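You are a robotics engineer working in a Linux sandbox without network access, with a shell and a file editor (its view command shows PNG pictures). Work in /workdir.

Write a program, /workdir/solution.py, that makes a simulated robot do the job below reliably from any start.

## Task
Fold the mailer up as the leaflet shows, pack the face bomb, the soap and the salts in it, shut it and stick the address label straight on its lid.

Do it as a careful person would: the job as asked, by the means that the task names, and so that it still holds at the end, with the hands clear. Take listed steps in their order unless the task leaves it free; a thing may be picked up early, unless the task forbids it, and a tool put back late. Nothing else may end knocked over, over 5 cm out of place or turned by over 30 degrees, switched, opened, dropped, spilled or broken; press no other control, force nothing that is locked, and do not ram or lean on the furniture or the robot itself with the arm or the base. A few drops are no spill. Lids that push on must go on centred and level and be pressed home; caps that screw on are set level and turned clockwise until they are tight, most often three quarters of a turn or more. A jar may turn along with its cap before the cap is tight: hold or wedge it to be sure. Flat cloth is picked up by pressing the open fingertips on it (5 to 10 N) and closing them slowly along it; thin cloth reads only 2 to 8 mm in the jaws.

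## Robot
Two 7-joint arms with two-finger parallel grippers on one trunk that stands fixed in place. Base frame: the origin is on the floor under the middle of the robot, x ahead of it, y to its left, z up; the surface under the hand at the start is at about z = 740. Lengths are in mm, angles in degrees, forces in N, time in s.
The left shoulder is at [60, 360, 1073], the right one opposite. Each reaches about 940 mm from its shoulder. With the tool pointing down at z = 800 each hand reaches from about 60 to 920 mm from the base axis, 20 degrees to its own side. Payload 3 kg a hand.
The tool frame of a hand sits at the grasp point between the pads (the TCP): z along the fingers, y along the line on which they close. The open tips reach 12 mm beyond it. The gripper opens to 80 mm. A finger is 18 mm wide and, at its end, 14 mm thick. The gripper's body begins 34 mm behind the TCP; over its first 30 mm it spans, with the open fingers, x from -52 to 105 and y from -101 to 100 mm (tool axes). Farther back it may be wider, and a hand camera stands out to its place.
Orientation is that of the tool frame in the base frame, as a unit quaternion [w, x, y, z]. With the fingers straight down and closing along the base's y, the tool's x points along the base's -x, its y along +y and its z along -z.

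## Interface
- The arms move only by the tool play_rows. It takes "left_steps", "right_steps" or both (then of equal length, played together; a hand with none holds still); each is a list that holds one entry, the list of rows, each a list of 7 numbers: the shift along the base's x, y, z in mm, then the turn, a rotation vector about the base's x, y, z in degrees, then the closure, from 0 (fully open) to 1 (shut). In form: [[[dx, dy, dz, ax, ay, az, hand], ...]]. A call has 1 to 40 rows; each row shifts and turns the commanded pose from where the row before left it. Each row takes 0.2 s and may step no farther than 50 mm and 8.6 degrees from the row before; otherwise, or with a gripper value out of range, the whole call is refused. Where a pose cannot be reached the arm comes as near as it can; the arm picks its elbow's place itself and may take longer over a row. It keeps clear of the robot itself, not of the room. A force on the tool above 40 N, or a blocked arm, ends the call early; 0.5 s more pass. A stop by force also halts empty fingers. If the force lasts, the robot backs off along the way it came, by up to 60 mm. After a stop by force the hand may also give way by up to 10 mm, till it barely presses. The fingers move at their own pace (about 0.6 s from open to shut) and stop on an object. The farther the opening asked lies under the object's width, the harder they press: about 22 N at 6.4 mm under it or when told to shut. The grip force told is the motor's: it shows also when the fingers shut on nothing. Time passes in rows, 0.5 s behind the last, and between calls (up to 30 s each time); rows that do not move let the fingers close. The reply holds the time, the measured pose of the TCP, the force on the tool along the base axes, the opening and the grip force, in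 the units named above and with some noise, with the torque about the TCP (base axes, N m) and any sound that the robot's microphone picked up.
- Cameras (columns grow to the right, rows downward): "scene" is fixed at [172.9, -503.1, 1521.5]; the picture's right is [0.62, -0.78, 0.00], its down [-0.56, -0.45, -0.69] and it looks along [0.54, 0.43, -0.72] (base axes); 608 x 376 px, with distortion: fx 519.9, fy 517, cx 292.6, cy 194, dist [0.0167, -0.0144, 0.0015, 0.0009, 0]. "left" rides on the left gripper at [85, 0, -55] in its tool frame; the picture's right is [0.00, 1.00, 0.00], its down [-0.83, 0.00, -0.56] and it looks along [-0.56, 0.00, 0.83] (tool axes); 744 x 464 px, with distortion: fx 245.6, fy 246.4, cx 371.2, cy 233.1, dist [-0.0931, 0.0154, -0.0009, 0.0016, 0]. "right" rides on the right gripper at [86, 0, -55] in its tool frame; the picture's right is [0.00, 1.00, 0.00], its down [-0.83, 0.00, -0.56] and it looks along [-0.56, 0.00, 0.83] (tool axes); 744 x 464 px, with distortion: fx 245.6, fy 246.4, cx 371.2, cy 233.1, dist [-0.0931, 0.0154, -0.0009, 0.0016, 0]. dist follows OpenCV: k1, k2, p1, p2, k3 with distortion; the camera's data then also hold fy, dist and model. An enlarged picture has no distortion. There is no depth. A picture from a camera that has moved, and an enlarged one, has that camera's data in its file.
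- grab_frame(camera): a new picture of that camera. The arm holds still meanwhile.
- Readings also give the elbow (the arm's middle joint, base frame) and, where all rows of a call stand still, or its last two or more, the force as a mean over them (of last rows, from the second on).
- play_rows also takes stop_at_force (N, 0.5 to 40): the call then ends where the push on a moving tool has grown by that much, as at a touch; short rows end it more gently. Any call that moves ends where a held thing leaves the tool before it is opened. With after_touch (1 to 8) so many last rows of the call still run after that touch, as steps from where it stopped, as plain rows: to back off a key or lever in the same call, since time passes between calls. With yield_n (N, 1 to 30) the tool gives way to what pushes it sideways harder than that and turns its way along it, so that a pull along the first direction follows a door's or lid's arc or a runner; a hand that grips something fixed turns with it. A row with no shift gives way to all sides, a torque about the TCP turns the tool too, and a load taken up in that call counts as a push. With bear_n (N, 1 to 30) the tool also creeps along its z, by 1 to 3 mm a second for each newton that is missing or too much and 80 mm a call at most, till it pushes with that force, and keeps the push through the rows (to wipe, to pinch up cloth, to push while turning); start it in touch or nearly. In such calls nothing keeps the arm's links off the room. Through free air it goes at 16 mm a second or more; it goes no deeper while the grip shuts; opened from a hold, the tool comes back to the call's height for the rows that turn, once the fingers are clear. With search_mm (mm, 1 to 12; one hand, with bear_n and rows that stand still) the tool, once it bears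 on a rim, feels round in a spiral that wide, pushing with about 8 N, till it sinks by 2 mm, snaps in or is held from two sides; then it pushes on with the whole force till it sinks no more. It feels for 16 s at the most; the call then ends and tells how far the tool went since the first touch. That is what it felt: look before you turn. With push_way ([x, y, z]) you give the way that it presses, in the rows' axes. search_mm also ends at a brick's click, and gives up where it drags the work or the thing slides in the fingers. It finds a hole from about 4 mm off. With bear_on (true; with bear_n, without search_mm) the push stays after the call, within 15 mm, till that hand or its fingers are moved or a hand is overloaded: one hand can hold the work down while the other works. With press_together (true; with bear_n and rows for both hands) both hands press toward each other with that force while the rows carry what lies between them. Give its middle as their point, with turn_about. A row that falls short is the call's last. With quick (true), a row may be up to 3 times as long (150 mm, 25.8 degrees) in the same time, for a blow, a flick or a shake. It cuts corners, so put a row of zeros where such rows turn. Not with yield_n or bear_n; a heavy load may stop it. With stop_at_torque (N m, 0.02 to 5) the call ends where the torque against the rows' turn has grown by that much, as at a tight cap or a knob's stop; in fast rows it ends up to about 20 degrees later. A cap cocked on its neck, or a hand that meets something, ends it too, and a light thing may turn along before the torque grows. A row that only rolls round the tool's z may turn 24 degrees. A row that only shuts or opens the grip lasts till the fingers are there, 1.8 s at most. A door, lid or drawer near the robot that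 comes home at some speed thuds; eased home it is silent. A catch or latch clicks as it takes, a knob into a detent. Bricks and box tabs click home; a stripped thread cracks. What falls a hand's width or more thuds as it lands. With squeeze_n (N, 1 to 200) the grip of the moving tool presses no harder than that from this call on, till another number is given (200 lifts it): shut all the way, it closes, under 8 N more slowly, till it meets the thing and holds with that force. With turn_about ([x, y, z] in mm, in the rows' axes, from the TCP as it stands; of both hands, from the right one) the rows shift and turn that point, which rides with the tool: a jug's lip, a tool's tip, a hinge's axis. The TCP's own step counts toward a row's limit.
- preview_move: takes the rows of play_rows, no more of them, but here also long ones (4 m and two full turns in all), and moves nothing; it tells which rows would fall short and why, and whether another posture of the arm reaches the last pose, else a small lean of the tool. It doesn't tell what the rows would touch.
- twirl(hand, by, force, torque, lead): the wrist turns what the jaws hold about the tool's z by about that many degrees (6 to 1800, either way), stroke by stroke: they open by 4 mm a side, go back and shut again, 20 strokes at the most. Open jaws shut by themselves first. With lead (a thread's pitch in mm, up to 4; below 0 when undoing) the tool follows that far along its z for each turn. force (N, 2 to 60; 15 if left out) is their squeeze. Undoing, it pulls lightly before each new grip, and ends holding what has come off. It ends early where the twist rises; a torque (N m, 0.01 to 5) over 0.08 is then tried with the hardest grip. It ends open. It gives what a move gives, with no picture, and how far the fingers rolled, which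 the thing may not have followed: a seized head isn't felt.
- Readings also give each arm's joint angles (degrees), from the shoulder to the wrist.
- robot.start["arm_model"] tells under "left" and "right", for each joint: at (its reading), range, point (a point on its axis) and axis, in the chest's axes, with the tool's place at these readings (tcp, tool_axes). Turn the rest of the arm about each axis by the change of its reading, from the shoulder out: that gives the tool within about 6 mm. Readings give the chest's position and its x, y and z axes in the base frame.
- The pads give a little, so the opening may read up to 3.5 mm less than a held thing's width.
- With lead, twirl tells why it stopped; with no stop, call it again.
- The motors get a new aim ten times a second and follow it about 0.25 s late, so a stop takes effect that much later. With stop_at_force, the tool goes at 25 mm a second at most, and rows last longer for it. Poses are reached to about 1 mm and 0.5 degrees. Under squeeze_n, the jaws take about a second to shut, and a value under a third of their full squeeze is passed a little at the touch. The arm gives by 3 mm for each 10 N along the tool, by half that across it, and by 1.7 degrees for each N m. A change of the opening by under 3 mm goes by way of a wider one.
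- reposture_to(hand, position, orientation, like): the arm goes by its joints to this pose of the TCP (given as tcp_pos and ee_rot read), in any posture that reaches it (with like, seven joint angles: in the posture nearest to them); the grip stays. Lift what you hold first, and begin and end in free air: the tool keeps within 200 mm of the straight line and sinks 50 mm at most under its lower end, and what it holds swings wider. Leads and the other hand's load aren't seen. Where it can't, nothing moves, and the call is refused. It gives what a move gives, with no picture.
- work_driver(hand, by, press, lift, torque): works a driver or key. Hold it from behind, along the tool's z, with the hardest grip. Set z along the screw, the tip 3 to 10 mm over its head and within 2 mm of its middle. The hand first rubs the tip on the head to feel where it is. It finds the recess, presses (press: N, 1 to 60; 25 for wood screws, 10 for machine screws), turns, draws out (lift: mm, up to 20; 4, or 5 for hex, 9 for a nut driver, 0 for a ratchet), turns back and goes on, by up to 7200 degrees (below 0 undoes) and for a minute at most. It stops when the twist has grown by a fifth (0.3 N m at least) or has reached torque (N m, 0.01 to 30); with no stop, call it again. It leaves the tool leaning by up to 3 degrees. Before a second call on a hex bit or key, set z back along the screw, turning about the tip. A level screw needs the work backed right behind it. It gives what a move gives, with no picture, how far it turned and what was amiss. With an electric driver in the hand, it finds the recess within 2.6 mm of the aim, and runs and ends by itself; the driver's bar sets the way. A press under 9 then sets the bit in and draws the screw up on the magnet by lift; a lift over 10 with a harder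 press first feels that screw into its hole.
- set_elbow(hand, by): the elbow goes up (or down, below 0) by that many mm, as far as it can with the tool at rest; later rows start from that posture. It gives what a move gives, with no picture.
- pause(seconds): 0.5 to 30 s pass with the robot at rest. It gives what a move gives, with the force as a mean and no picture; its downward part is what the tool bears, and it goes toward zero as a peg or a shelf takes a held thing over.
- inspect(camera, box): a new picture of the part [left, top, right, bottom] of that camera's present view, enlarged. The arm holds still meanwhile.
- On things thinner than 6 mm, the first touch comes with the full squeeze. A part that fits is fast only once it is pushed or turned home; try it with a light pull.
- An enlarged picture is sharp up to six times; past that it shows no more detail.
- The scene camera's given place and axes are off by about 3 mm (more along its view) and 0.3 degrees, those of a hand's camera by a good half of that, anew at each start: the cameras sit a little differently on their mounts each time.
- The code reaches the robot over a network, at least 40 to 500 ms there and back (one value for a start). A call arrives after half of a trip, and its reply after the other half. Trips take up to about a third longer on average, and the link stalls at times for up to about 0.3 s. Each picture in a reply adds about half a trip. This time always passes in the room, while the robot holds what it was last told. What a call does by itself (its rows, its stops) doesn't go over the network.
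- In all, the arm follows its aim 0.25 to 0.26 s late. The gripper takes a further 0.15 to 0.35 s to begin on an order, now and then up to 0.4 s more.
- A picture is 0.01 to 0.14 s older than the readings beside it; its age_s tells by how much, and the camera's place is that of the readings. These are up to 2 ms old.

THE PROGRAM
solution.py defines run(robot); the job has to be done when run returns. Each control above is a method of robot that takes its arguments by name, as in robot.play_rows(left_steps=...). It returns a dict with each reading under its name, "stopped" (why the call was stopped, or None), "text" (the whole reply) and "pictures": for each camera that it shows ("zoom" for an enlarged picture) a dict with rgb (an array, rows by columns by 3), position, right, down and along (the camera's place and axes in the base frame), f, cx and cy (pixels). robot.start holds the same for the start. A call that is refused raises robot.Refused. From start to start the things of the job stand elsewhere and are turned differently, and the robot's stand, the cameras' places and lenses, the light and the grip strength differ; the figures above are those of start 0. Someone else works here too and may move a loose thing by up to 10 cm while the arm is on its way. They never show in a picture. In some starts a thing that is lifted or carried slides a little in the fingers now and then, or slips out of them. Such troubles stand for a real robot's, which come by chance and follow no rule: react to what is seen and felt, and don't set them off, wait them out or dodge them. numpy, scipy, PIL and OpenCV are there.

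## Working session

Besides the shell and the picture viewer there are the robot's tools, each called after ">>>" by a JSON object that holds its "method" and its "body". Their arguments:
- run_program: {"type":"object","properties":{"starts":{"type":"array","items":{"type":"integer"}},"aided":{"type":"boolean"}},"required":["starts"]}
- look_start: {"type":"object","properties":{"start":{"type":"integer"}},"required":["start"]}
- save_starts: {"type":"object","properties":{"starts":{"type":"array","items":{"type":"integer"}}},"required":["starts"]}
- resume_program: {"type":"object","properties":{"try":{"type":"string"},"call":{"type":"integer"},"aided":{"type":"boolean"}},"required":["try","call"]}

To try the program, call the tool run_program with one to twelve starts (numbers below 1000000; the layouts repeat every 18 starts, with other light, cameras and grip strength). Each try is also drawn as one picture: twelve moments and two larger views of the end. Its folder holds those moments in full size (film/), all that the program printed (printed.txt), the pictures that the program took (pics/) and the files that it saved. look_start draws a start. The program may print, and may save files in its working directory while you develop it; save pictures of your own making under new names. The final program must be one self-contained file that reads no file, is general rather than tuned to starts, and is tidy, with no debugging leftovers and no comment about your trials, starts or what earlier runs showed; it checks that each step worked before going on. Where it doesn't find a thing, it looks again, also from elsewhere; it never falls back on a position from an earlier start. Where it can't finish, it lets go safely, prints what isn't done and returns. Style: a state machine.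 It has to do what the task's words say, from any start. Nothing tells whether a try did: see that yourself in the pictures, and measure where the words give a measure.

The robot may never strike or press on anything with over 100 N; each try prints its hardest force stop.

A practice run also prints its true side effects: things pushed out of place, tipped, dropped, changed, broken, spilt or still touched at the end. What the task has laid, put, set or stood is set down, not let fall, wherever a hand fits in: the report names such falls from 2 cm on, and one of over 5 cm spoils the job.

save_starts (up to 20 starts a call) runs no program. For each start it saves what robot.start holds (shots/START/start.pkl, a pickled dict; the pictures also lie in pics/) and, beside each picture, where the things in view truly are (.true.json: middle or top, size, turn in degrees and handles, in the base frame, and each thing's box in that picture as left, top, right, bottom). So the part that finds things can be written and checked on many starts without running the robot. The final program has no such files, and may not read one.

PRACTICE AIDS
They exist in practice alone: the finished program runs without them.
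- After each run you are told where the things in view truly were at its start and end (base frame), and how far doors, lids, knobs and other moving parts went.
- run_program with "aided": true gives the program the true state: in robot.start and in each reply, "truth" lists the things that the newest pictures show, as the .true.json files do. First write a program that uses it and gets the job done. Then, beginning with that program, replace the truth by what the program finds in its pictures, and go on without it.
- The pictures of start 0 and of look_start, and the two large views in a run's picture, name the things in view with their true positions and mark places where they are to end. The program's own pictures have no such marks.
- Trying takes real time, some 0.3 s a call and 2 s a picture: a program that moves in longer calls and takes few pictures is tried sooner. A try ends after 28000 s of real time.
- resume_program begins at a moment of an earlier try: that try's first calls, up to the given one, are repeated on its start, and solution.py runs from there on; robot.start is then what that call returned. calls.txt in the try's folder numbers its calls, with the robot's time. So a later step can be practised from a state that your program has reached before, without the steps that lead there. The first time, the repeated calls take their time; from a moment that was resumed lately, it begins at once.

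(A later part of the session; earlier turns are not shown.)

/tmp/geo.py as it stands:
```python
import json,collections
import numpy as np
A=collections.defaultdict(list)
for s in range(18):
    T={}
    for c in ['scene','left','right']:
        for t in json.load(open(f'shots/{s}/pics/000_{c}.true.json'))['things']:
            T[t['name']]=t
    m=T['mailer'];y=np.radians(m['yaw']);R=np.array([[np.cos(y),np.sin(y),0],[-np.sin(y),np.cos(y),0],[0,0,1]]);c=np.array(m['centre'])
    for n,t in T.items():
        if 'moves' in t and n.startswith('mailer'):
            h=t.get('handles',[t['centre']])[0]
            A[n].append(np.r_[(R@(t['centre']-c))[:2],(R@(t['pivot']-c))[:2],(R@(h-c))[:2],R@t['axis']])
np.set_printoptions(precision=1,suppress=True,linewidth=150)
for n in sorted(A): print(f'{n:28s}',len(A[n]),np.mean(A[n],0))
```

```bash
cd /workdir; ls; ls dev; cat dev/mk
```

```text
dev
last
mont.py
pics
runs
shots
solution.py
start0
arm.py
e1.py
e2.py
e3.py
e4.py
e5.py
e6.py
f1.py
geo.py
jl.py
l1.py
l1_old.py
lib0.py
lib1.py
m.py
mk
ortho.py
ov.py
p1.py
t.py
tch.py
#!/usr/bin/env python3
"""mk a.py b.py [@run:call] -> solution.py"""
import sys,pickle,glob,os
os.chdir('/workdir/dev'); out=''
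for a in sys.argv[1:]:
    if a[0]=='@':
        run,n=a[1:].split(':'); d=glob.glob(f'/workdir/runs/{int(run):03d}_*')[0]
        e=[e for e in pickle.load(open(d+'/S.pkl','rb'))['log'] if e['n']==int(n)][0]
        out+='RESUME=%r\n'%{k:e[k] for k in('n','cmd','state') if k in e}; print(os.path.basename(d),n,e.get('clock'))
    else: out+=open(a).read()
open('../solution.py','w').write(out); compile(out,'solution.py','exec')
```

```bash
cd /workdir/dev; cat lib1.py; cat f1.py
```

```text
import numpy as np, json, pickle, cv2, io, builtins, re
from collections import namedtuple
from PIL import Image
from scipy.spatial.transform import Rotation as Rot
np.set_printoptions(precision=1,suppress=True,linewidth=170)
L,R='left','right'; HANDS=(L,R); OTHER={L:R,R:L}; TABLE=740.
BUF=io.StringIO()
def print(*a,**k): builtins.print(*a,file=BUF,**k)
def V(*a): return np.array(a,float)
def sin(a): return np.sin(np.radians(a))
def cos(a): return np.cos(np.radians(a))
def rot(ax,deg):
    a={'x':(1,0,0),'y':(0,1,0),'z':(0,0,1)}[ax] if isinstance(ax,str) else ax
    a=np.array(a,float); return Rot.from_rotvec(a/np.linalg.norm(a)*np.radians(deg)).as_matrix()
def q2R(q): return Rot.from_quat([q[1],q[2],q[3],q[0]]).as_matrix()
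def R2q(R):
    q=Rot.from_matrix(R).as_quat(); return [float(q[3]),float(q[0]),float(q[1]),float(q[2])]
class Pose(namedtuple('Pose','p R w')):
    def by(s,*d): return Pose(s.p+np.ravel(d),s.R,s.w)
    def up(s,z): return s.by(0,0,z)
    def turned(s,about,axis,deg): Q=rot(axis,deg); return Pose(about+Q@(s.p-about),Q@s.R,s.w)
    def grip(s,w): return Pose(s.p,s.R,w)
TIP=(0,0,12.2); TOE=(8.7,0,12.2); HEEL=(-8.7,0,12.2)
class Frame:
    def __init__(s,x,y,yaw,z=TABLE,side=1):
        s.c=V(x,y,z); s.yaw=yaw; s.R=rot('z',yaw); s.side=side
    def mirror(s,side): return Frame(*s.c[:2],s.yaw,s.c[2],side)
    def P(s,u,v,z): return s.c+s.R@V(s.side*u,v,z)
    def __call__(s,u,v,z,head=-90,pitch=0,roll=0,w=0,at=TIP):
        if s.side<0: head,roll,at=180-head,-roll,V(1,-1,1)*at
        R=s.R@rot('z',head)@rot('y',pitch)@rot('x',-roll)@np.diag([1.,-1,-1])
        return Pose(s.P(u,v,z)-R@V(*at),R,w)
    def loc(s,p): return s.R.T@(np.array(p)-s.c)
class Abort(Exception): pass
RESUME=None
def f(a,d=1): return '('+','.join('%.*f'%(d,x) for x in a)+')'
SHORT={'front wall':'F','back wall':'B','lid':'lid','tuck flap':'flap'}
for k,n in(('left','L'),('right','R')):
    for a,b in(('front ear','fe'),('back ear','be'),('lid wing','wg'),('outer wall','o'),('wall top','t'),('inner wall','i')): SHORT[k+' '+a]=b+n
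class Rig:
    M=Frame(0,0,0,0)
    strict=True; clicks=0; seen={}
    def __init__(s,robot):
        s.robot=robot; s.r=robot.start; s.log=[]; s.S={}; s.n=0; s.state={}
        if RESUME:
            s.n=RESUME['n']; s.aim={h:Pose(np.array(c[0]),np.array(c[1]),c[2]) for h,c in RESUME['cmd'].items()}; s.state=RESUME['state']; s.M=Frame(*s.state['M'])
        else: s.aim={h:s.at(h) for h in HANDS}
    def at(s,h): return Pose(V(*s.r[h+'_tcp_pos']),q2R(s.r[h+'_ee_rot']),s.r[h+'_width'])
    def F(s,h): return V(*s.r.get(h+'_mean force',s.r[h+'_force']))
    def stamp(s):
        if s.log: s.log[-1].update(n=s.n,cmd={h:[c[0].tolist(),c[1].tolist(),float(c[2])] for h,c in s.aim.items()},state=dict(s.state,M=[float(s.M.c[0]),float(s.M.c[1]),float(s.M.yaw)]))
    def sync(s,h): s.aim[h]=s.at(h).grip(s.aim[h].w); s.stamp()
    def take(s,r):
        s.n+=1; s.clicks+=sum(l.count('click') for l in r['text'].split('\n') if l.startswith('heard'))
        if 'left_tcp_pos' in r: s.r=r
        elif 'truth' in r: s.r['truth']=r['truth']
        s.log.append({k:v for k,v in r.items() if k!='pictures'}); s.stamp()
        if r.get('stopped') and 'held thing' not in r['stopped'] and 'as was asked' not in r['stopped']: print('   STOP',s.n,r['stopped'][11:80])
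        for l in r['text'].split('\n'):
            k=l.split(':')[0]
            if not any(k.endswith(e) for e in ('clock','tcp_pos','ee_rot','_force','_torque','_width','joint angles','_elbow','z of','position','axes','pictures','its own','mean force','so far','a turn')) and l!='taken' and not l.startswith('stopped'): print('   >',s.n,l[:200])
        return r
    def rows(s,h,way,v,w):
        a=s.aim[h]; out=[]
        for b in way:
            if not isinstance(b,Pose): v=b; continue
            rv=Rot.from_matrix(b.R@a.R.T).as_rotvec()
            n=max(1,int(np.ceil(max(np.linalg.norm(b.p-a.p)/(v*.2),np.degrees(np.linalg.norm(rv))/(w*.2)))))
            out+=[Pose(a.p+(b.p-a.p)*t,Rot.from_rotvec(rv*t).as_matrix()@a.R,b.w) for t in np.arange(1,n+1)/n]; a=b
        return out
    def play(s,aims,**kw):
        step=lambda a,b:[*map(float,b.p-a.p),*map(float,np.degrees(Rot.from_matrix(b.R@a.R.T).as_rotvec())),float(np.clip(1-b.w/80,0,1))]
        steps={h+'_steps':[[step(a,b) for a,b in zip([s.aim[h]]+way,way)]] for h,way in aims.items()}
        s.aim.update({h:way[-1] for h,way in aims.items()})
        return s.take(s.robot.play_rows(**steps,**kw))
    def go(s,h,*way,**kw): return s.both({h:way},**kw)
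    def both(s,ways,v=240,w=42,rest=0,jolts=2,**kw):
        rows={h:s.rows(h,way,v,w) for h,way in ways.items()}
        n=max(map(len,rows.values()))+rest
        for h in rows: rows[h]+=rows[h][-1:]*(n-len(rows[h]))
        i=0
        while i<n:
            r=s.play({h:rows[h][i:i+40] for h in rows},**kw)
            if r['stopped']:
                still={h:[s.aim[h]] for h in HANDS if h not in rows}
                for h in HANDS: s.sync(h)
                if 'stop_at_force' in kw: return False
                found=re.search(r'row (\d+)',r['stopped']); jolts-=.25 if 'held thing' in r['stopped'] else 1.5
                if not found or jolts<0: raise Abort()
                i=max(0,i+int(found[1])-3); 'held thing' in r['stopped'] or s.show('jolt')
                if still: s.both(still,v=12,rest=1,jolts=jolts)
                s.both({h:[rows[h][i]] for h in rows},v=30,jolts=jolts); continue
            short=[h for h in rows if h+' hand out of reach' in r['text']]
            if short:
                for h in short: s.sync(h)
                if s.strict: raise Abort()
                return False
            i+=40
        return True
    def check(s,ways):
        rows={}; n=max(map(len,ways.values()))
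        for h,way in ways.items():
            a=s.aim[h]; rows[h]=[]
            for b in list(way)+[way[-1]]*(n-len(way)):
                rows[h].append([*map(float,b.p-a.p),*map(float,np.degrees(Rot.from_matrix(b.R@a.R.T).as_rotvec())),float(np.clip(1-b.w/80,0,1))]); a=b
        s.n+=1
        return s.robot.preview_move(**{h+'_steps':[r] for h,r in rows.items()})['text']
    def press(s,h,pose,force,brace=(0,0,0)):
        s.go(h,pose.up(4),10,pose.up(-5),rest=2)
        for k in (0,1,1,1):
            E=s.F(h)-V(0,0,force)-k*V(*brace)
            if k and np.abs(E).max()<1.5: break
            s.go(h,s.aim[h].by(E/V(4,4,2.5)),v=8,rest=2)
    def ease(s,h,*way):
        a=s.aim[h].by(s.F(h)/V(4,4,2.6)); s.go(h,12,a,a.up(4),240,*way)
    def park(s,h,pose):
        q=s.r[h+'_joint angles']
        if q[5]>15 and abs(q[4])<90: return s.go(h,pose)
        s.aim[h]=pose.grip(s.aim[h].w)
        s.take(s.robot.reposture_to(hand=h,position=pose.p.tolist(),orientation=R2q(pose.R),like=[10,10,5,130,0,50,float(np.clip(q[6]+q[4],-200,110))]))
        print('    park',h,f(q,0),f(s.r[h+'_joint angles'],0))
    def pause(s,t): s.take(s.robot.pause(seconds=t))
    def keep(s,p,name):
        if name: s.S[name]=dict(p,read=s.log[-1],last={k:v for k,v in s.r.items() if k!='pictures'}); Image.fromarray(p['rgb']).save(name+'.png')
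        return p
    def grab(s,cam,name=None): return s.keep(s.take(s.robot.grab_frame(camera=cam))['pictures'][cam],name)
    def zoom(s,cam,box,name=None): return s.keep(s.take(s.robot.inspect(camera=cam,box=[int(b) for b in box]))['pictures']['zoom'],name)
    def T(s): return {t['name']:t for t in s.r.get('truth',[])}
    def ang(s,n): return s.T().get('mailer '+n,{}).get('now',np.nan)
    def frame(s):
        T=s.T(); m=T['mailer']; s.M=Frame(m['centre'][0],m['centre'][1],m['yaw']); s.stamp(); return s.M
    def show(s,tag='',hs=HANDS):
        T=s.T(); m=T.get('mailer')
        ang=' '.join(SHORT[n[7:]]+'=%.0f'%t['now'] for n,t in sorted(T.items()) if 'now' in t and n.startswith('mailer') and abs(t['now']-s.seen.get(n,0))>1.5 and not s.seen.update({n:t['now']}))
        if isinstance(hs,str): hs=[hs]
        hand=' '.join(h[0].upper()+f(s.M.loc(s.at(h).p+s.at(h).R@TIP),0)+f(s.M.R.T@s.F(h))+('w%.0f/%.0f'%(s.r[h+'_width'],s.r[h+'_finger_force']) if s.r[h+'_width']>.8 else '') for h in hs)
        box=f"M{f(s.M.loc(m['centre']),0)}{m['yaw']-s.M.yaw:.0f}/{m.get('tilt')}" if m else ''
        print(f"[{s.n}] {tag} {hand} {box} {ang}")
def run(robot):
    g=Rig(robot)
    try: main(g)
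    except Abort: g.show('ABORT')
    finally:
        pickle.dump({'log':g.log,'S':g.S},open('S.pkl','wb')); open('out.txt','w').write(BUF.getvalue())
def lift_edge(g,h,E,radius,push,shrink,heel=True,lean=0,roll=1):
    """E: frame with the hinge along its u axis, the free edge at v=radius. roll=+1: wrist rolls to +u."""
    def at(a,inward,dz=0):
        r=radius-inward; z=1.5+(radius-inward*min(1,a/30))*sin(a)-1.5*cos(a)
        ro=min(23,np.degrees(np.arcsin(min(1,z/34)))); bias=np.interp(z,[12,26],[7,0])*roll
        u=-14*roll; v=r*cos(a)+1.5*sin(a)
        if heel: return E(u,v,z+dz+.4,90+bias,-lean,-ro*roll,at=(-8.7,-14*roll,12.2))
        return E(u,v,z+dz+.4,-90+bias,lean,ro*roll,at=(8.7,14*roll,12.2))
    g.go(h,at(0,-5,50),at(0,-5,6),20,at(0,-5,2.5),4,at(0,-5),at(0,1.5),rest=2)
    pre=1.5
    for _ in range(4):
        F=(E.R.T@g.F(h))[1]
        if F>push-1.5: break
        pre+=(push-F)/3; g.go(h,4,at(0,pre),rest=2)
    g.show('in%.1f'%pre)
    off=E.R@V(0,F/3-pre,0)
    arc=lambda a,dz=0:at(a,np.interp(radius*sin(a),*shrink),dz).by(off)
    g.go(h,*[arc(np.degrees(np.arcsin(z/radius))) for z in(2,4,7,10,13,16,20,23,26)],v=40); g.show('z26')
    return arc
def front_wall(g):
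    M=g.frame(); U=32
    hold=M(-10,22,3.3,90,25,w=70,at=TOE)
    g.both({L:[M(-100,0,200,180,w=70),hold.up(100),hold.up(10)],R:[M(80,-150,200)]})
    g.press(L,hold,24,M.R@V(0,4.5,0)); g.grab(R); g.show('hold',L)
    for k in range(2):
        M=g.frame(); E=Frame(*M.P(U,-54,0)[:2],M.yaw+180)
        arc=lift_edge(g,R,E,58,7.5,([0,20,40],[2.5,3.5,1.5]),roll=-1)
        if g.ang('front wall')>15: break
    else: raise Abort()
    def at(a,r,pitch=0,roll=0,gap=0): return M(U-14,-54-r*cos(a)-(1.5+gap)*sin(a),1.5+r*sin(a)-(1.5+gap)*cos(a),-90,pitch,roll,at=(-8.7,14,12.2))
    g.go(R,at(31,56,8,23),at(37,56,18,23),at(44,55,28,20,1),v=60); g.show('a44')
    g.go(R,at(55,50,33,10,1),at(65,49,35,0),*[at(a,49,35) for a in range(75,126,10)],v=60); g.show('a125')
    g.go(R,at(135,49,33),at(145,50,31),20,at(152,51,30),v=60,rest=2); g.show('over')
    g.pause(20); g.show('held')
    g.go(R,*[at(a,52,35) for a in (130,110,90,70)],M(U,-110,110),v=80); g.show('free')
    g.ease(L,hold.up(80))
def side_hold(g,h,side):
    M=g.frame().mirror(side); hold=M(182,0,3.3,head=0,pitch=22,w=66,at=TOE)
    g.go(h,hold.up(100).by(M.R@V(30*side,0,0)),hold.up(10)); g.press(h,hold,27); g.show('hold',h)
def back_lift(g):
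    M=g.frame()
    hold=M(0,-15,3.3,pitch=6,w=70,at=TOE)
    g.both({L:[M(-40,0,120,180,w=70),hold.up(100)],R:[M(240,-100,170),M(240,150,170),M(70,240,100,pitch=8)]})
    g.go(L,hold.up(10))
    g.press(L,hold,18,M.R@V(0,-3,0)); g.grab(L); g.show('hold',L)
    for k in range(2):
        M=g.frame(); E=Frame(*M.P(50,54,0)[:2],M.yaw)
        arc=lift_edge(g,R,E,214,4.5,([0,40,80,120,160],[1.5,2,1.5,.7,-.5]),heel=False,lean=8)
        g.go(R,*[arc(a) for a in (10,14,18,22,26,30)],v=80); g.show('a30')
        if g.ang('back wall')>15: break
    else: raise Abort()
    g.go(R,*[arc(a) for a in (38,46,54,62,70)],v=150); g.show('a70')
    g.go(R,*[arc(a) for a in (60,50,40,30)],M(70,265,125,pitch=8),M(120,240,220),v=150); g.show('free')
    g.ease(L,hold.up(90),M(-180,-20,120,-135,w=66))
def back_over(g):
    M=g.frame(); U=0
    def at(a,r,pitch=0,drop=0,u=U): return M(u,54+r*cos(a)+1.5*sin(a),1.5+r*sin(a)-1.5*cos(a)-drop,pitch=pitch,at=TOE)
    g.grab('scene'); g.show()
    g.go(R,at(18,228,8,-70,50),at(18,228,8,14,50),60,*[at(a,213,np.interp(a,[30,50],[8,0]),14,50-(a-30)/2) for a in np.linspace(30,90,8)],v=120); g.grab(R); g.show('a90')
    g.go(R,*[at(a,198,(90-a)) for a in (100,110,122)],v=120); g.show('a120')
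    g.go(R,at(120,88,-38),v=80); g.show('slid')
    g.go(R,at(130,88,-35),at(140,88,-30),20,at(146,88,-30),v=50,rest=2); g.grab(R); g.show('over')
    g.pause(20); g.show('held')
    back_leave(g)
def back_leave(g):
    M=g.M
    g.go(R,M(0,12,76,pitch=-42),M(10,56,88,pitch=-45),M(110,90,90,pitch=-45),M(200,90,100,pitch=-40),M(210,90,110,-45,20,20),v=120); g.grab('scene'); g.show('free')
def pinch_front(g,h,side):
    M=g.frame().mirror(side); hold=M(55,-56.5,36,0,26,-4,w=34)
    g.go(h,M(150,-75,100,0,26,-4,w=34),M(55,-75,96,0,26,-4,w=34),hold.up(40),100,hold); g.go(h,hold.grip(0)); g.go(h,10,hold.grip(0).up(-2),rest=2); g.show('pinch',h)
BACK_EAR=[(185,100,55,-42,34,28),(138,100,36,-42,34,28),(141,74,36,-50,35,29),(141,56,36,-62,31,31),(138,38,36,-75,25,32),(131,24,36,-85,23,31),(123,18,37,-97,28,14),(109,19,38,-97,31,8),(95,20,38,-97,31,8),(79,27,37,-98,29,9),(68,40,36,-100,26,9)]
FRONT_EAR=[(134,-85,80,-90,0,0),(134,-85,22,-90,0,0),(137,-56,22,-80,0,4),(135,-44,22,-75,0,8),(128,-30,22,-70,0,12),(117,-20,22,-70,0,14),(103,-16,22,-75,0,14),(88,-18,23,-82,0,14),(74,-29,24,-90,0,14)]
def ears(g,h,side,first=False):
    M=g.frame().mirror(side); P=[M(*p) for p in BACK_EAR]
    g.go(h,M(230,0,140,-80,25))
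    if first: g.go(h,M(70,5,140,-90,30,10),80,M(70,97,140,-90,30,10),240,M(70,10,130,-90,30,10))
    g.go(h,M(200,20,100,-60,30,20),P[0],80,P[1])
    g.go(h,*P[2:],v=60)
    g.pause(8); g.show('held',h)
    g.go(h,*P[9:6:-1],M(135,15,72,-90,30,10),M(134,-30,80,-90,10,5),v=80); g.show('free',h)
    P=[M(*p) for p in FRONT_EAR]
    g.go(h,P[0],100,P[1],60,*P[2:])
    g.pause(8); g.show('held',h)
    g.go(h,*P[7:3:-1],M(135,-25,85),v=80); g.grab(h); g.show('free',h)
    g.go(h,M(97,30,80,-95,30),40,M(97,32,62,-95,30),15,M(97,26,55,-95,31),M(96,18,49,-95,33),M(96,14,45,-95,33),rest=2); g.show('stood',h); g.pause(10)
    g.go(h,30,M(96,14,62,-95,33),240,M(95,0,80,-95,33),M(150,-25,100)); g.grab(h,'e'); g.show()
def side_wall(g,h,side):
    M=g.frame().mirror(side); o=OTHER[h]; hold=g.aim[o]
    def on(a,r,head,pitch,roll,at,w=0): return M(98.2+r*cos(a)+1.5*sin(a),-4,1.5+r*sin(a)-1.5*cos(a),head,pitch,roll,w,at)
    g.both({h:[M(245,-10,90,-20),M(240,-4,15,0,26,at=HEEL)],o:[15,hold.turned(M.P(-110,0,0),M.R[:,1],-5*side).turned(M.P(0,-54,0),M.R[:,0],2).up(10)]}); g.grab(h,'s'+h); g.show('tilt')
    print('    inner z',g.T()['mailer %s inner wall'%h]['centre'][2]-740)
    g.go(h,60,M(212,-4,15,0,26,at=HEEL),rest=2); g.show('under')
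    g.both({o:[20,hold],h:[10,M(210,-4,25,0,30,at=HEEL)]},rest=2); g.show('down')
    g.go(h,on(22,110,0,32,0,HEEL),on(30,108,0,32,0,HEEL),on(38,106,0,30,0,HEEL),on(46,106,-30,26,15,(-8.7,7,12.2)),on(54,105,-60,15,24,(-8.7,14,12.2)),on(60,105,-90,0,26,(0,14,12.2)),v=60); g.show('a60')
    W=60; BACK=(0,W/2+14,12.2)
    g.go(h,g.aim[h].grip(W),on(82,105,-90,0,20,BACK,W),on(92,105,-90,0,16,BACK,W),*[M(u,-4,z,-90,0,ro,W,BACK) for u,z,ro in((78,102,12),(60,91,6),(50,77,0))],
         40,M(93,0,60,w=W),M(93,2,45,w=W),M(94,4,24,-90,6,w=W),v=60); g.grab(h); g.show('p140')
    g.clicks=0
    for w in(36,18,9.5): g.go(h,M(94.5,4,24,-90,6,w=w))
    g.show('shut',h)
    g.go(h,8,M(94.5,2,10,-90,6,w=9.5),rest=3); g.show('press',h)
    for _ in range(10):
        home=g.clicks
        g.go(h,g.aim[h].by((g.F(h)-V(0,0,26))/V(4,4,2.5)),v=8,rest=20); g.show('press',h)
        if home: break
    else: raise Abort()
    g.go(h,g.aim[h].grip(30),12,g.aim[h].up(12).grip(30),80,M(94.8,-15,100,-90,10,w=30)); g.grab(h,'w'+h); g.show('free',h)
def unpinch(g,h,side):
    M=g.M.mirror(side); a=g.aim[h].grip(34)
    g.go(h,10,g.aim[h].up(2),a.up(2),100,a.up(40),240,M(100,-80,110,0,26,w=34),M(200,-70,130,-30,26))
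def lid_back(g,h,side):
    M=g.frame().mirror(side)
    g.go(h,M(70,5,140,-90,30),80,M(70,125,140,-90,30),rest=10); g.show('back'); g.go(h,M(70,10,130,-90,30),M(200,-20,160)); g.grab(h); g.show()
```

```bash
cd /workdir/dev; cat p1.py; cat l1.py; cat m.py; cat geo.py
```

```text
BASE=Frame(0,0,0)
def wrap(a,m=360): return (a+m/2)%m-m/2
# name: width, height, tip height over the foot, offset, place (u,v,pitch,roll)
GOODS={'face bomb':(46,4,0,(-44,12,8,12)),'soap':(44,6,0,(44,18,12,-12)),'salts':(40,12,-10,(-2,-14,0,0))}
def pack(g,name):
    width,tip,off,(u,v,pitch,roll)=GOODS[name]; M=g.frame()
    g.go(L,BASE(540,240,200,180,w=80)); g.grab(L,'tray '+name); t=g.T()[name]; yaw=g.T()['order pan']['yaw']
    head=180+wrap(yaw+90-180,180); x,y,_=t['centre']; x-=off*cos(head); y-=off*sin(head)
    at=BASE(x,y,4+tip,head,pitch,w=width+18)
    g.go(L,at.up(80),100,at.up(20),40,at,at.grip(0),rest=1); g.show('grip',L)
    at=at.grip(0); g.go(L,60,at.up(20),200,at.up(90)); g.show('up',L)
    put=M(u,v,3+tip*cos(roll)+width/2*sin(abs(roll)),-90,pitch,roll)
    g.go(L,M(-160,-20,95,-90,pitch),M(u*.5,-10,95,-90,pitch),100,M(u*.8,v,60,-90,pitch,roll),60,put.up(14),v=200); g.show('above',L)
    g.go(L,put.up(-2),v=15,stop_at_force=3); g.show('down',L)
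    a=g.aim[L].grip(g.r['left_width']+8); g.go(L,a,rest=1); g.show('open',L)
    g.go(L,40,a.by(M.R@V(-u*.1,-2,22)),100,M(u*.6,-10,80,-90,pitch,w=a.w),240,M(-20,-50,170,-90,10,w=80)); g.grab(L,'box '+name); g.show()
    for n in GOODS:
        if n in g.T(): print('    ',n,f(g.frame().loc(g.T()[n]['centre']),0),g.T()[n]['tilt'])
def pinch_side(g,h,side):
    M=g.frame().mirror(side); hold=M(95,-30,38,-90,25,w=44)
    g.go(h,M(190,-25,120,-70,20,w=44),hold.up(50),100,hold,hold.grip(0),10,hold.grip(0).up(-2),rest=2); g.show('pinch',h)
def leave_side(g,h,side):
    a=g.aim[h].grip(44); M=g.M.mirror(side); g.go(h,a,100,a.up(40),240,M(190,-25,120,-70,20,w=44)); g.park(h,M(260,20,180,-45,5,w=44))
WING=[(185,108,120,0,28),(117,108,120,0,28),(119,80,120,0,28),(126,55,120,-15,28),(125,34,120,-35,28),(116,22,120,-50,28),(105,18,120,-62,28),(92,20,120,-72,28),(82,24,120,-80,28),(72,33,120,-86,30),(68,44,120,-90,31)]
def wing(g,h,side):
    M=g.frame().mirror(side); P=[M(*p) for p in WING]
    g.go(h,M(200,0,150,-20,28),P[0],100,P[1]); g.go(h,*P[2:5],v=60); g.grab(h,'g0'+h); g.show('',h)
    g.go(h,*P[5:],v=60,rest=25); g.show('',h)
    g.go(h,*P[9:4:-1],M(150,10,120,-40,28),M(200,0,150,-20,28),v=100); g.grab(h,'g1'+h); g.show('free',h)
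def flap(g,h,side):
    M=g.frame().mirror(side)
    def palm(v,z,w=80): return M(20,v,z-35,0,20,w=w)
    def held(lid,flap,w=0): return palm(55-104.5*sin(lid),113+104.5*cos(lid),w).turned(M.P(0,55-104.5*sin(lid),59.5+104.5*cos(lid)),M.R[:,0],lid+flap)
    g.go(h,M(150,30,260,0,20,w=80),held(-5,5,80).up(60),100,held(-5,5,80)); g.go(h,held(-5,5))
    g.go(h,held(-20,32),held(-30,55),v=50,rest=10); g.grab(h); g.show('bent',h)
    g.go(h,held(-15,26),v=50); g.go(h,held(-15,26,80)); g.go(h,palm(84,216),v=60); g.show('above',h)
    g.go(h,palm(84,208),palm(70,198),v=20); g.show('',h)
    g.go(h,palm(58,180),palm(48,164),v=40,rest=2); g.grab(h,'f1'); g.show('',h)
    g.go(h,palm(58,190),palm(50,260),M(150,60,260,0,20),v=100); g.grab(h,'f2'); g.show('free',h)
def shut(g):
    M=g.frame()
    def on(a,t=80): return M(30,55-t*cos(a)+1.5*sin(a),59.5+t*sin(a)+1.5*cos(a),90,8,at=HEEL)
    def stop(v,z): return M(-10,v,z,-90,33,w=70,at=HEEL)
    def tuck(a,p,r=38): d=90-a+p; return stop(54-104.5*cos(a)-r*sin(d)+1.5*cos(d),59.5+104.5*sin(a)+r*cos(d)+1.5*sin(d))
    g.both({L:[M(-150,-110,130,-90,25,w=70),stop(-85,90),stop(-75,53)],R:[M(200,60,220,20,10),M(120,120,220,60,8),M(30,110,200,90,8),M(30,110,145,90,8)]})
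    g.go(L,30,stop(-59,53))
    g.go(R,on(90),on(70),on(55),v=60); g.grab(R,'c0'); g.show('l55')
    g.go(L,stop(-100,53),stop(-100,120),v=100); g.go(R,on(42),v=40); g.grab(L); g.show('l42')
    g.go(L,tuck(45,45),tuck(45,60),v=50); g.show()
    for a,p in((40,78),(36,92),(31,102),(26,104),(21,104)):
        g.both({L:[tuck(a+3,p,min(38,a*1.4))],R:[on(a)]},v=50,rest=1); g.show('l%d'%a)
        if g.F(R)[2]>15: raise Abort()
    g.go(L,30,stop(-70,76),100,stop(-120,70))
    for a in(12,6,0):
        g.go(R,on(a),v=20,rest=2); g.show('l%d'%a,R)
        if g.F(R)[2]>15: break
    for k in range(2): g.go(R,10,g.aim[R].up(-3),rest=10); g.show('',R)
    g.go(R,20,on(3),rest=5); g.show('',R)
    g.go(R,30,on(20),on(50),100,M(30,50,220,90,8)); g.grab(L,'c2'); g.show('free',R); g.pause(20); g.show()
def main(g):
    g.go(L,g.M(-230,-30,200,-160,20))
    pinch_side(g,R,1); wing(g,L,-1); leave_side(g,R,1); pinch_side(g,L,-1); wing(g,R,1); flap(g,R,1); leave_side(g,L,-1); shut(g)
"""local geometry: blank panels, hand SDF, clearance, drawing"""
import numpy as np, cv2
from scipy.spatial.transform import Rotation as Rot
def V(*a): return np.array(a,float)
def rot(ax,deg):
    a={'x':(1,0,0),'y':(0,1,0),'z':(0,0,1)}[ax] if isinstance(ax,str) else ax
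    a=np.array(a,float); return Rot.from_rotvec(a/np.linalg.norm(a)*np.radians(deg)).as_matrix()
def rect(u0,u1,v0,v1): return [(u0,v0),(u1,v0),(u1,v1),(u0,v1)]
PAN={'base':(None,None,0,rect(-98.2,98.2,-54,54)),
 'front':('base',(0,-1),54,rect(-95,95,-112,-54)),'back':('base',(0,1),54,rect(-95,95,54,112)),
 'lid':('back',(0,1),112,rect(-87,87,112,216.5)),
 'flap':('lid',(0,1),216.5,[(-82.5,216.5),(82.5,216.5),(82.5,248),(77,262),(62.5,268),(-62.5,268),(-77,262),(-82.5,248)])}
for s,n in((1,'R'),(-1,'L')):
    m=lambda P,t=1:[(s*u,t*v) for u,v in P]
    ear=[(95,57),(141,57),(145,61),(144.5,94),(119,108),(95,110)]
    PAN['fe'+n]=('front',(s,0),95,m(ear,-1)); PAN['be'+n]=('back',(s,0),95,m(ear))
    PAN['wing'+n]=('lid',(s,0),87,m([(87,115),(95,116),(103,119),(111,125),(120,134),(129,147),(136,159),(136,193),(87,210)]))
    PAN['out'+n]=('base',(s,0),98.2,m(rect(98.2,156.2,-55.5,55.5)))
    PAN['top'+n]=('out'+n,(s,0),156.2,m(rect(156.2,163,-51.5,51.5)))
    PAN['in'+n]=('top'+n,(s,0),163,m(rect(163,219,-48.3,48.3)))
def places(A):
    T={}
    for n,(p,d,h,_) in PAN.items():
        if p is None: T[n]=(np.eye(3),V(0,0,1.5)); continue
        R=rot((d[1],-d[0],0),A.get(n,0)); c=V(d[0]*h,d[1]*h,0); Rp,tp=T[p]
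        T[n]=(Rp@R,tp+Rp@(c-R@c))
    return T
def _samp(P,st=3):
    P=np.array(P,'f'); g=[(u,v) for u in np.arange(P[:,0].min(),P[:,0].max(),st) for v in np.arange(P[:,1].min(),P[:,1].max(),st) if cv2.pointPolygonTest(P,(float(u),float(v)),False)>0]
    for a,b in zip(P,np.roll(P,-1,0)): g+=list(np.linspace(a,b,int(np.linalg.norm(a-b)/1.5)+2))
    return np.c_[np.array(g),np.zeros(len(g))]
SAMP={n:_samp(p[3]) for n,p in PAN.items()}
def cloud(A): return {n:SAMP[n]@R.T+t for n,(R,t) in places(A).items()}
from scipy.spatial import ConvexHull
import itertools,functools
def box(x,y,z): return list(itertools.product(x,y,z))
def cyl(r,z): return [(r*np.cos(t),r*np.sin(t),k) for t in np.arange(12)*np.pi/6 for k in z]
@functools.lru_cache(None)
def parts(w):
    P={'body':box((-20,20),(-101,101),(-34,))+box((-24,24),(-101,101),(-45,-90))+box((-31,31),(-40,40),(-64,-105)),
       'bbox':box((-52,-30),(-17,17),(-45,-80)),
       'cam':[(x,y,z) for y in(-13,13) for x,z in((99,-49),(113,-69),(92,-83),(78,-63))],
       'stub':box((-60,-15),(15,75),(-112,-145)),'brk':box((30,92),(-12,12),(-66,-84)),'l7':cyl(45,(-105,-160)),'l6':cyl(55,(-160,-270))}
    for s in(1,-1): P['f%+d'%s]=[(x,s*(w/2+y),z) for x in(-8.7,8.7) for y,z in((0,12.2),(14,12.2),(26,-23),(26,-34),(0,-34))]
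    return {k:(np.array(p,float),np.unique(ConvexHull(p).equations.round(5),axis=0)) for k,p in P.items()}
def orient(head,pitch=0,roll=0): return rot('z',head)@rot('y',pitch)@rot('x',-roll)@np.diag([1.,-1,-1])
def pose(u,v,z,head,pitch=0,roll=0,w=0,at=(0,0,12.2)):
    R=orient(head,pitch,roll); return V(u,v,z)-R@V(*at),R,w
def sd(H,pts):
    q=(pts-H[0])@H[1]; return {k:(q@E[:,:3].T+E[:,3]).max(1).min() for k,(_,E) in parts(round(H[2])).items()}
def hpts(H):
    out=[]
    for P,_ in parts(round(H[2])).values():
        i,j=np.triu_indices(len(P),1); out+=[P[i]*t+P[j]*(1-t) for t in np.linspace(0,1,9)]
    return np.vstack(out)@H[1].T+H[0]
def near(H,A,lim=8,other=None):
    out=[]
    for n,c in cloud(A).items(): out+=[(d-1.5,k,n) for k,d in sd(H,c).items() if d-1.5<lim]
    for k,(P,_) in parts(round(H[2])).items():
        z=(P@H[1].T+H[0])[:,2].min()
        if z<lim: out.append((z,k,'table'))
    if other is not None: out+=[(d,k,'OTHER') for k,d in sd(H,hpts(other)).items() if d<lim+10]
    return ' '.join('%s/%s=%.0f'%(k,n,d) for d,k,n in sorted(out))
def draw(A,Hs,views=((0,0),(90,0),(0,90)),sc=.9,size=400):
    ims=[]
    for az,el in views:
        R=rot('x',el-90)@rot('z',-az); im=np.full((size,size,3),255,np.uint8)
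        px=lambda P:(((P-V(0,0,80))@R.T)[:,:2]*V(sc,-sc)+size/2).astype(np.int32)
        for n,(Rn,t) in places(A).items(): cv2.polylines(im,[px(np.c_[PAN[n][3],np.zeros(len(PAN[n][3]))]@Rn.T+t)],True,(120,60,230))
        for H,c in zip(Hs,itertools.cycle([(200,0,0),(0,140,0),(0,0,0)])):
            for P,_ in parts(round(H[2])).values(): cv2.polylines(im,[cv2.convexHull(px(P@H[1].T+H[0]))],True,c)
        ims.append(im)
    return np.hstack(ims)
def j6(H,M=(548,-18,-97),sh=-360):
    Rm=rot('z',M[2]); z=Rm@H[1][:,2]; P=V(M[0],M[1],740)+Rm@H[0]-207*z; S=V(60,sh,1073)
    n=S-P; n-=z*(n@z); W=P+88*n/np.linalg.norm(n)-S; d=np.linalg.norm(W)
    return np.degrees(np.arccos(W@z/d)-np.arccos(min(1,(392.8**2+d*d-326.6**2)/(2*392.8*d))))-12.1,d
def softclr(H,C,skip):
    m=[]
    for n,c in C:
        s=sd(H,c); m+=[d-1.5 for k,d in s.items() if not(k[0]=='f' and n==skip)]
    m+=[(P@H[1].T+H[0])[:,2].min()-3 for k,(P,_) in parts(0).items() if k[0]!='f']
    return -3*np.log(np.exp(-np.array(m)/3).sum())
```

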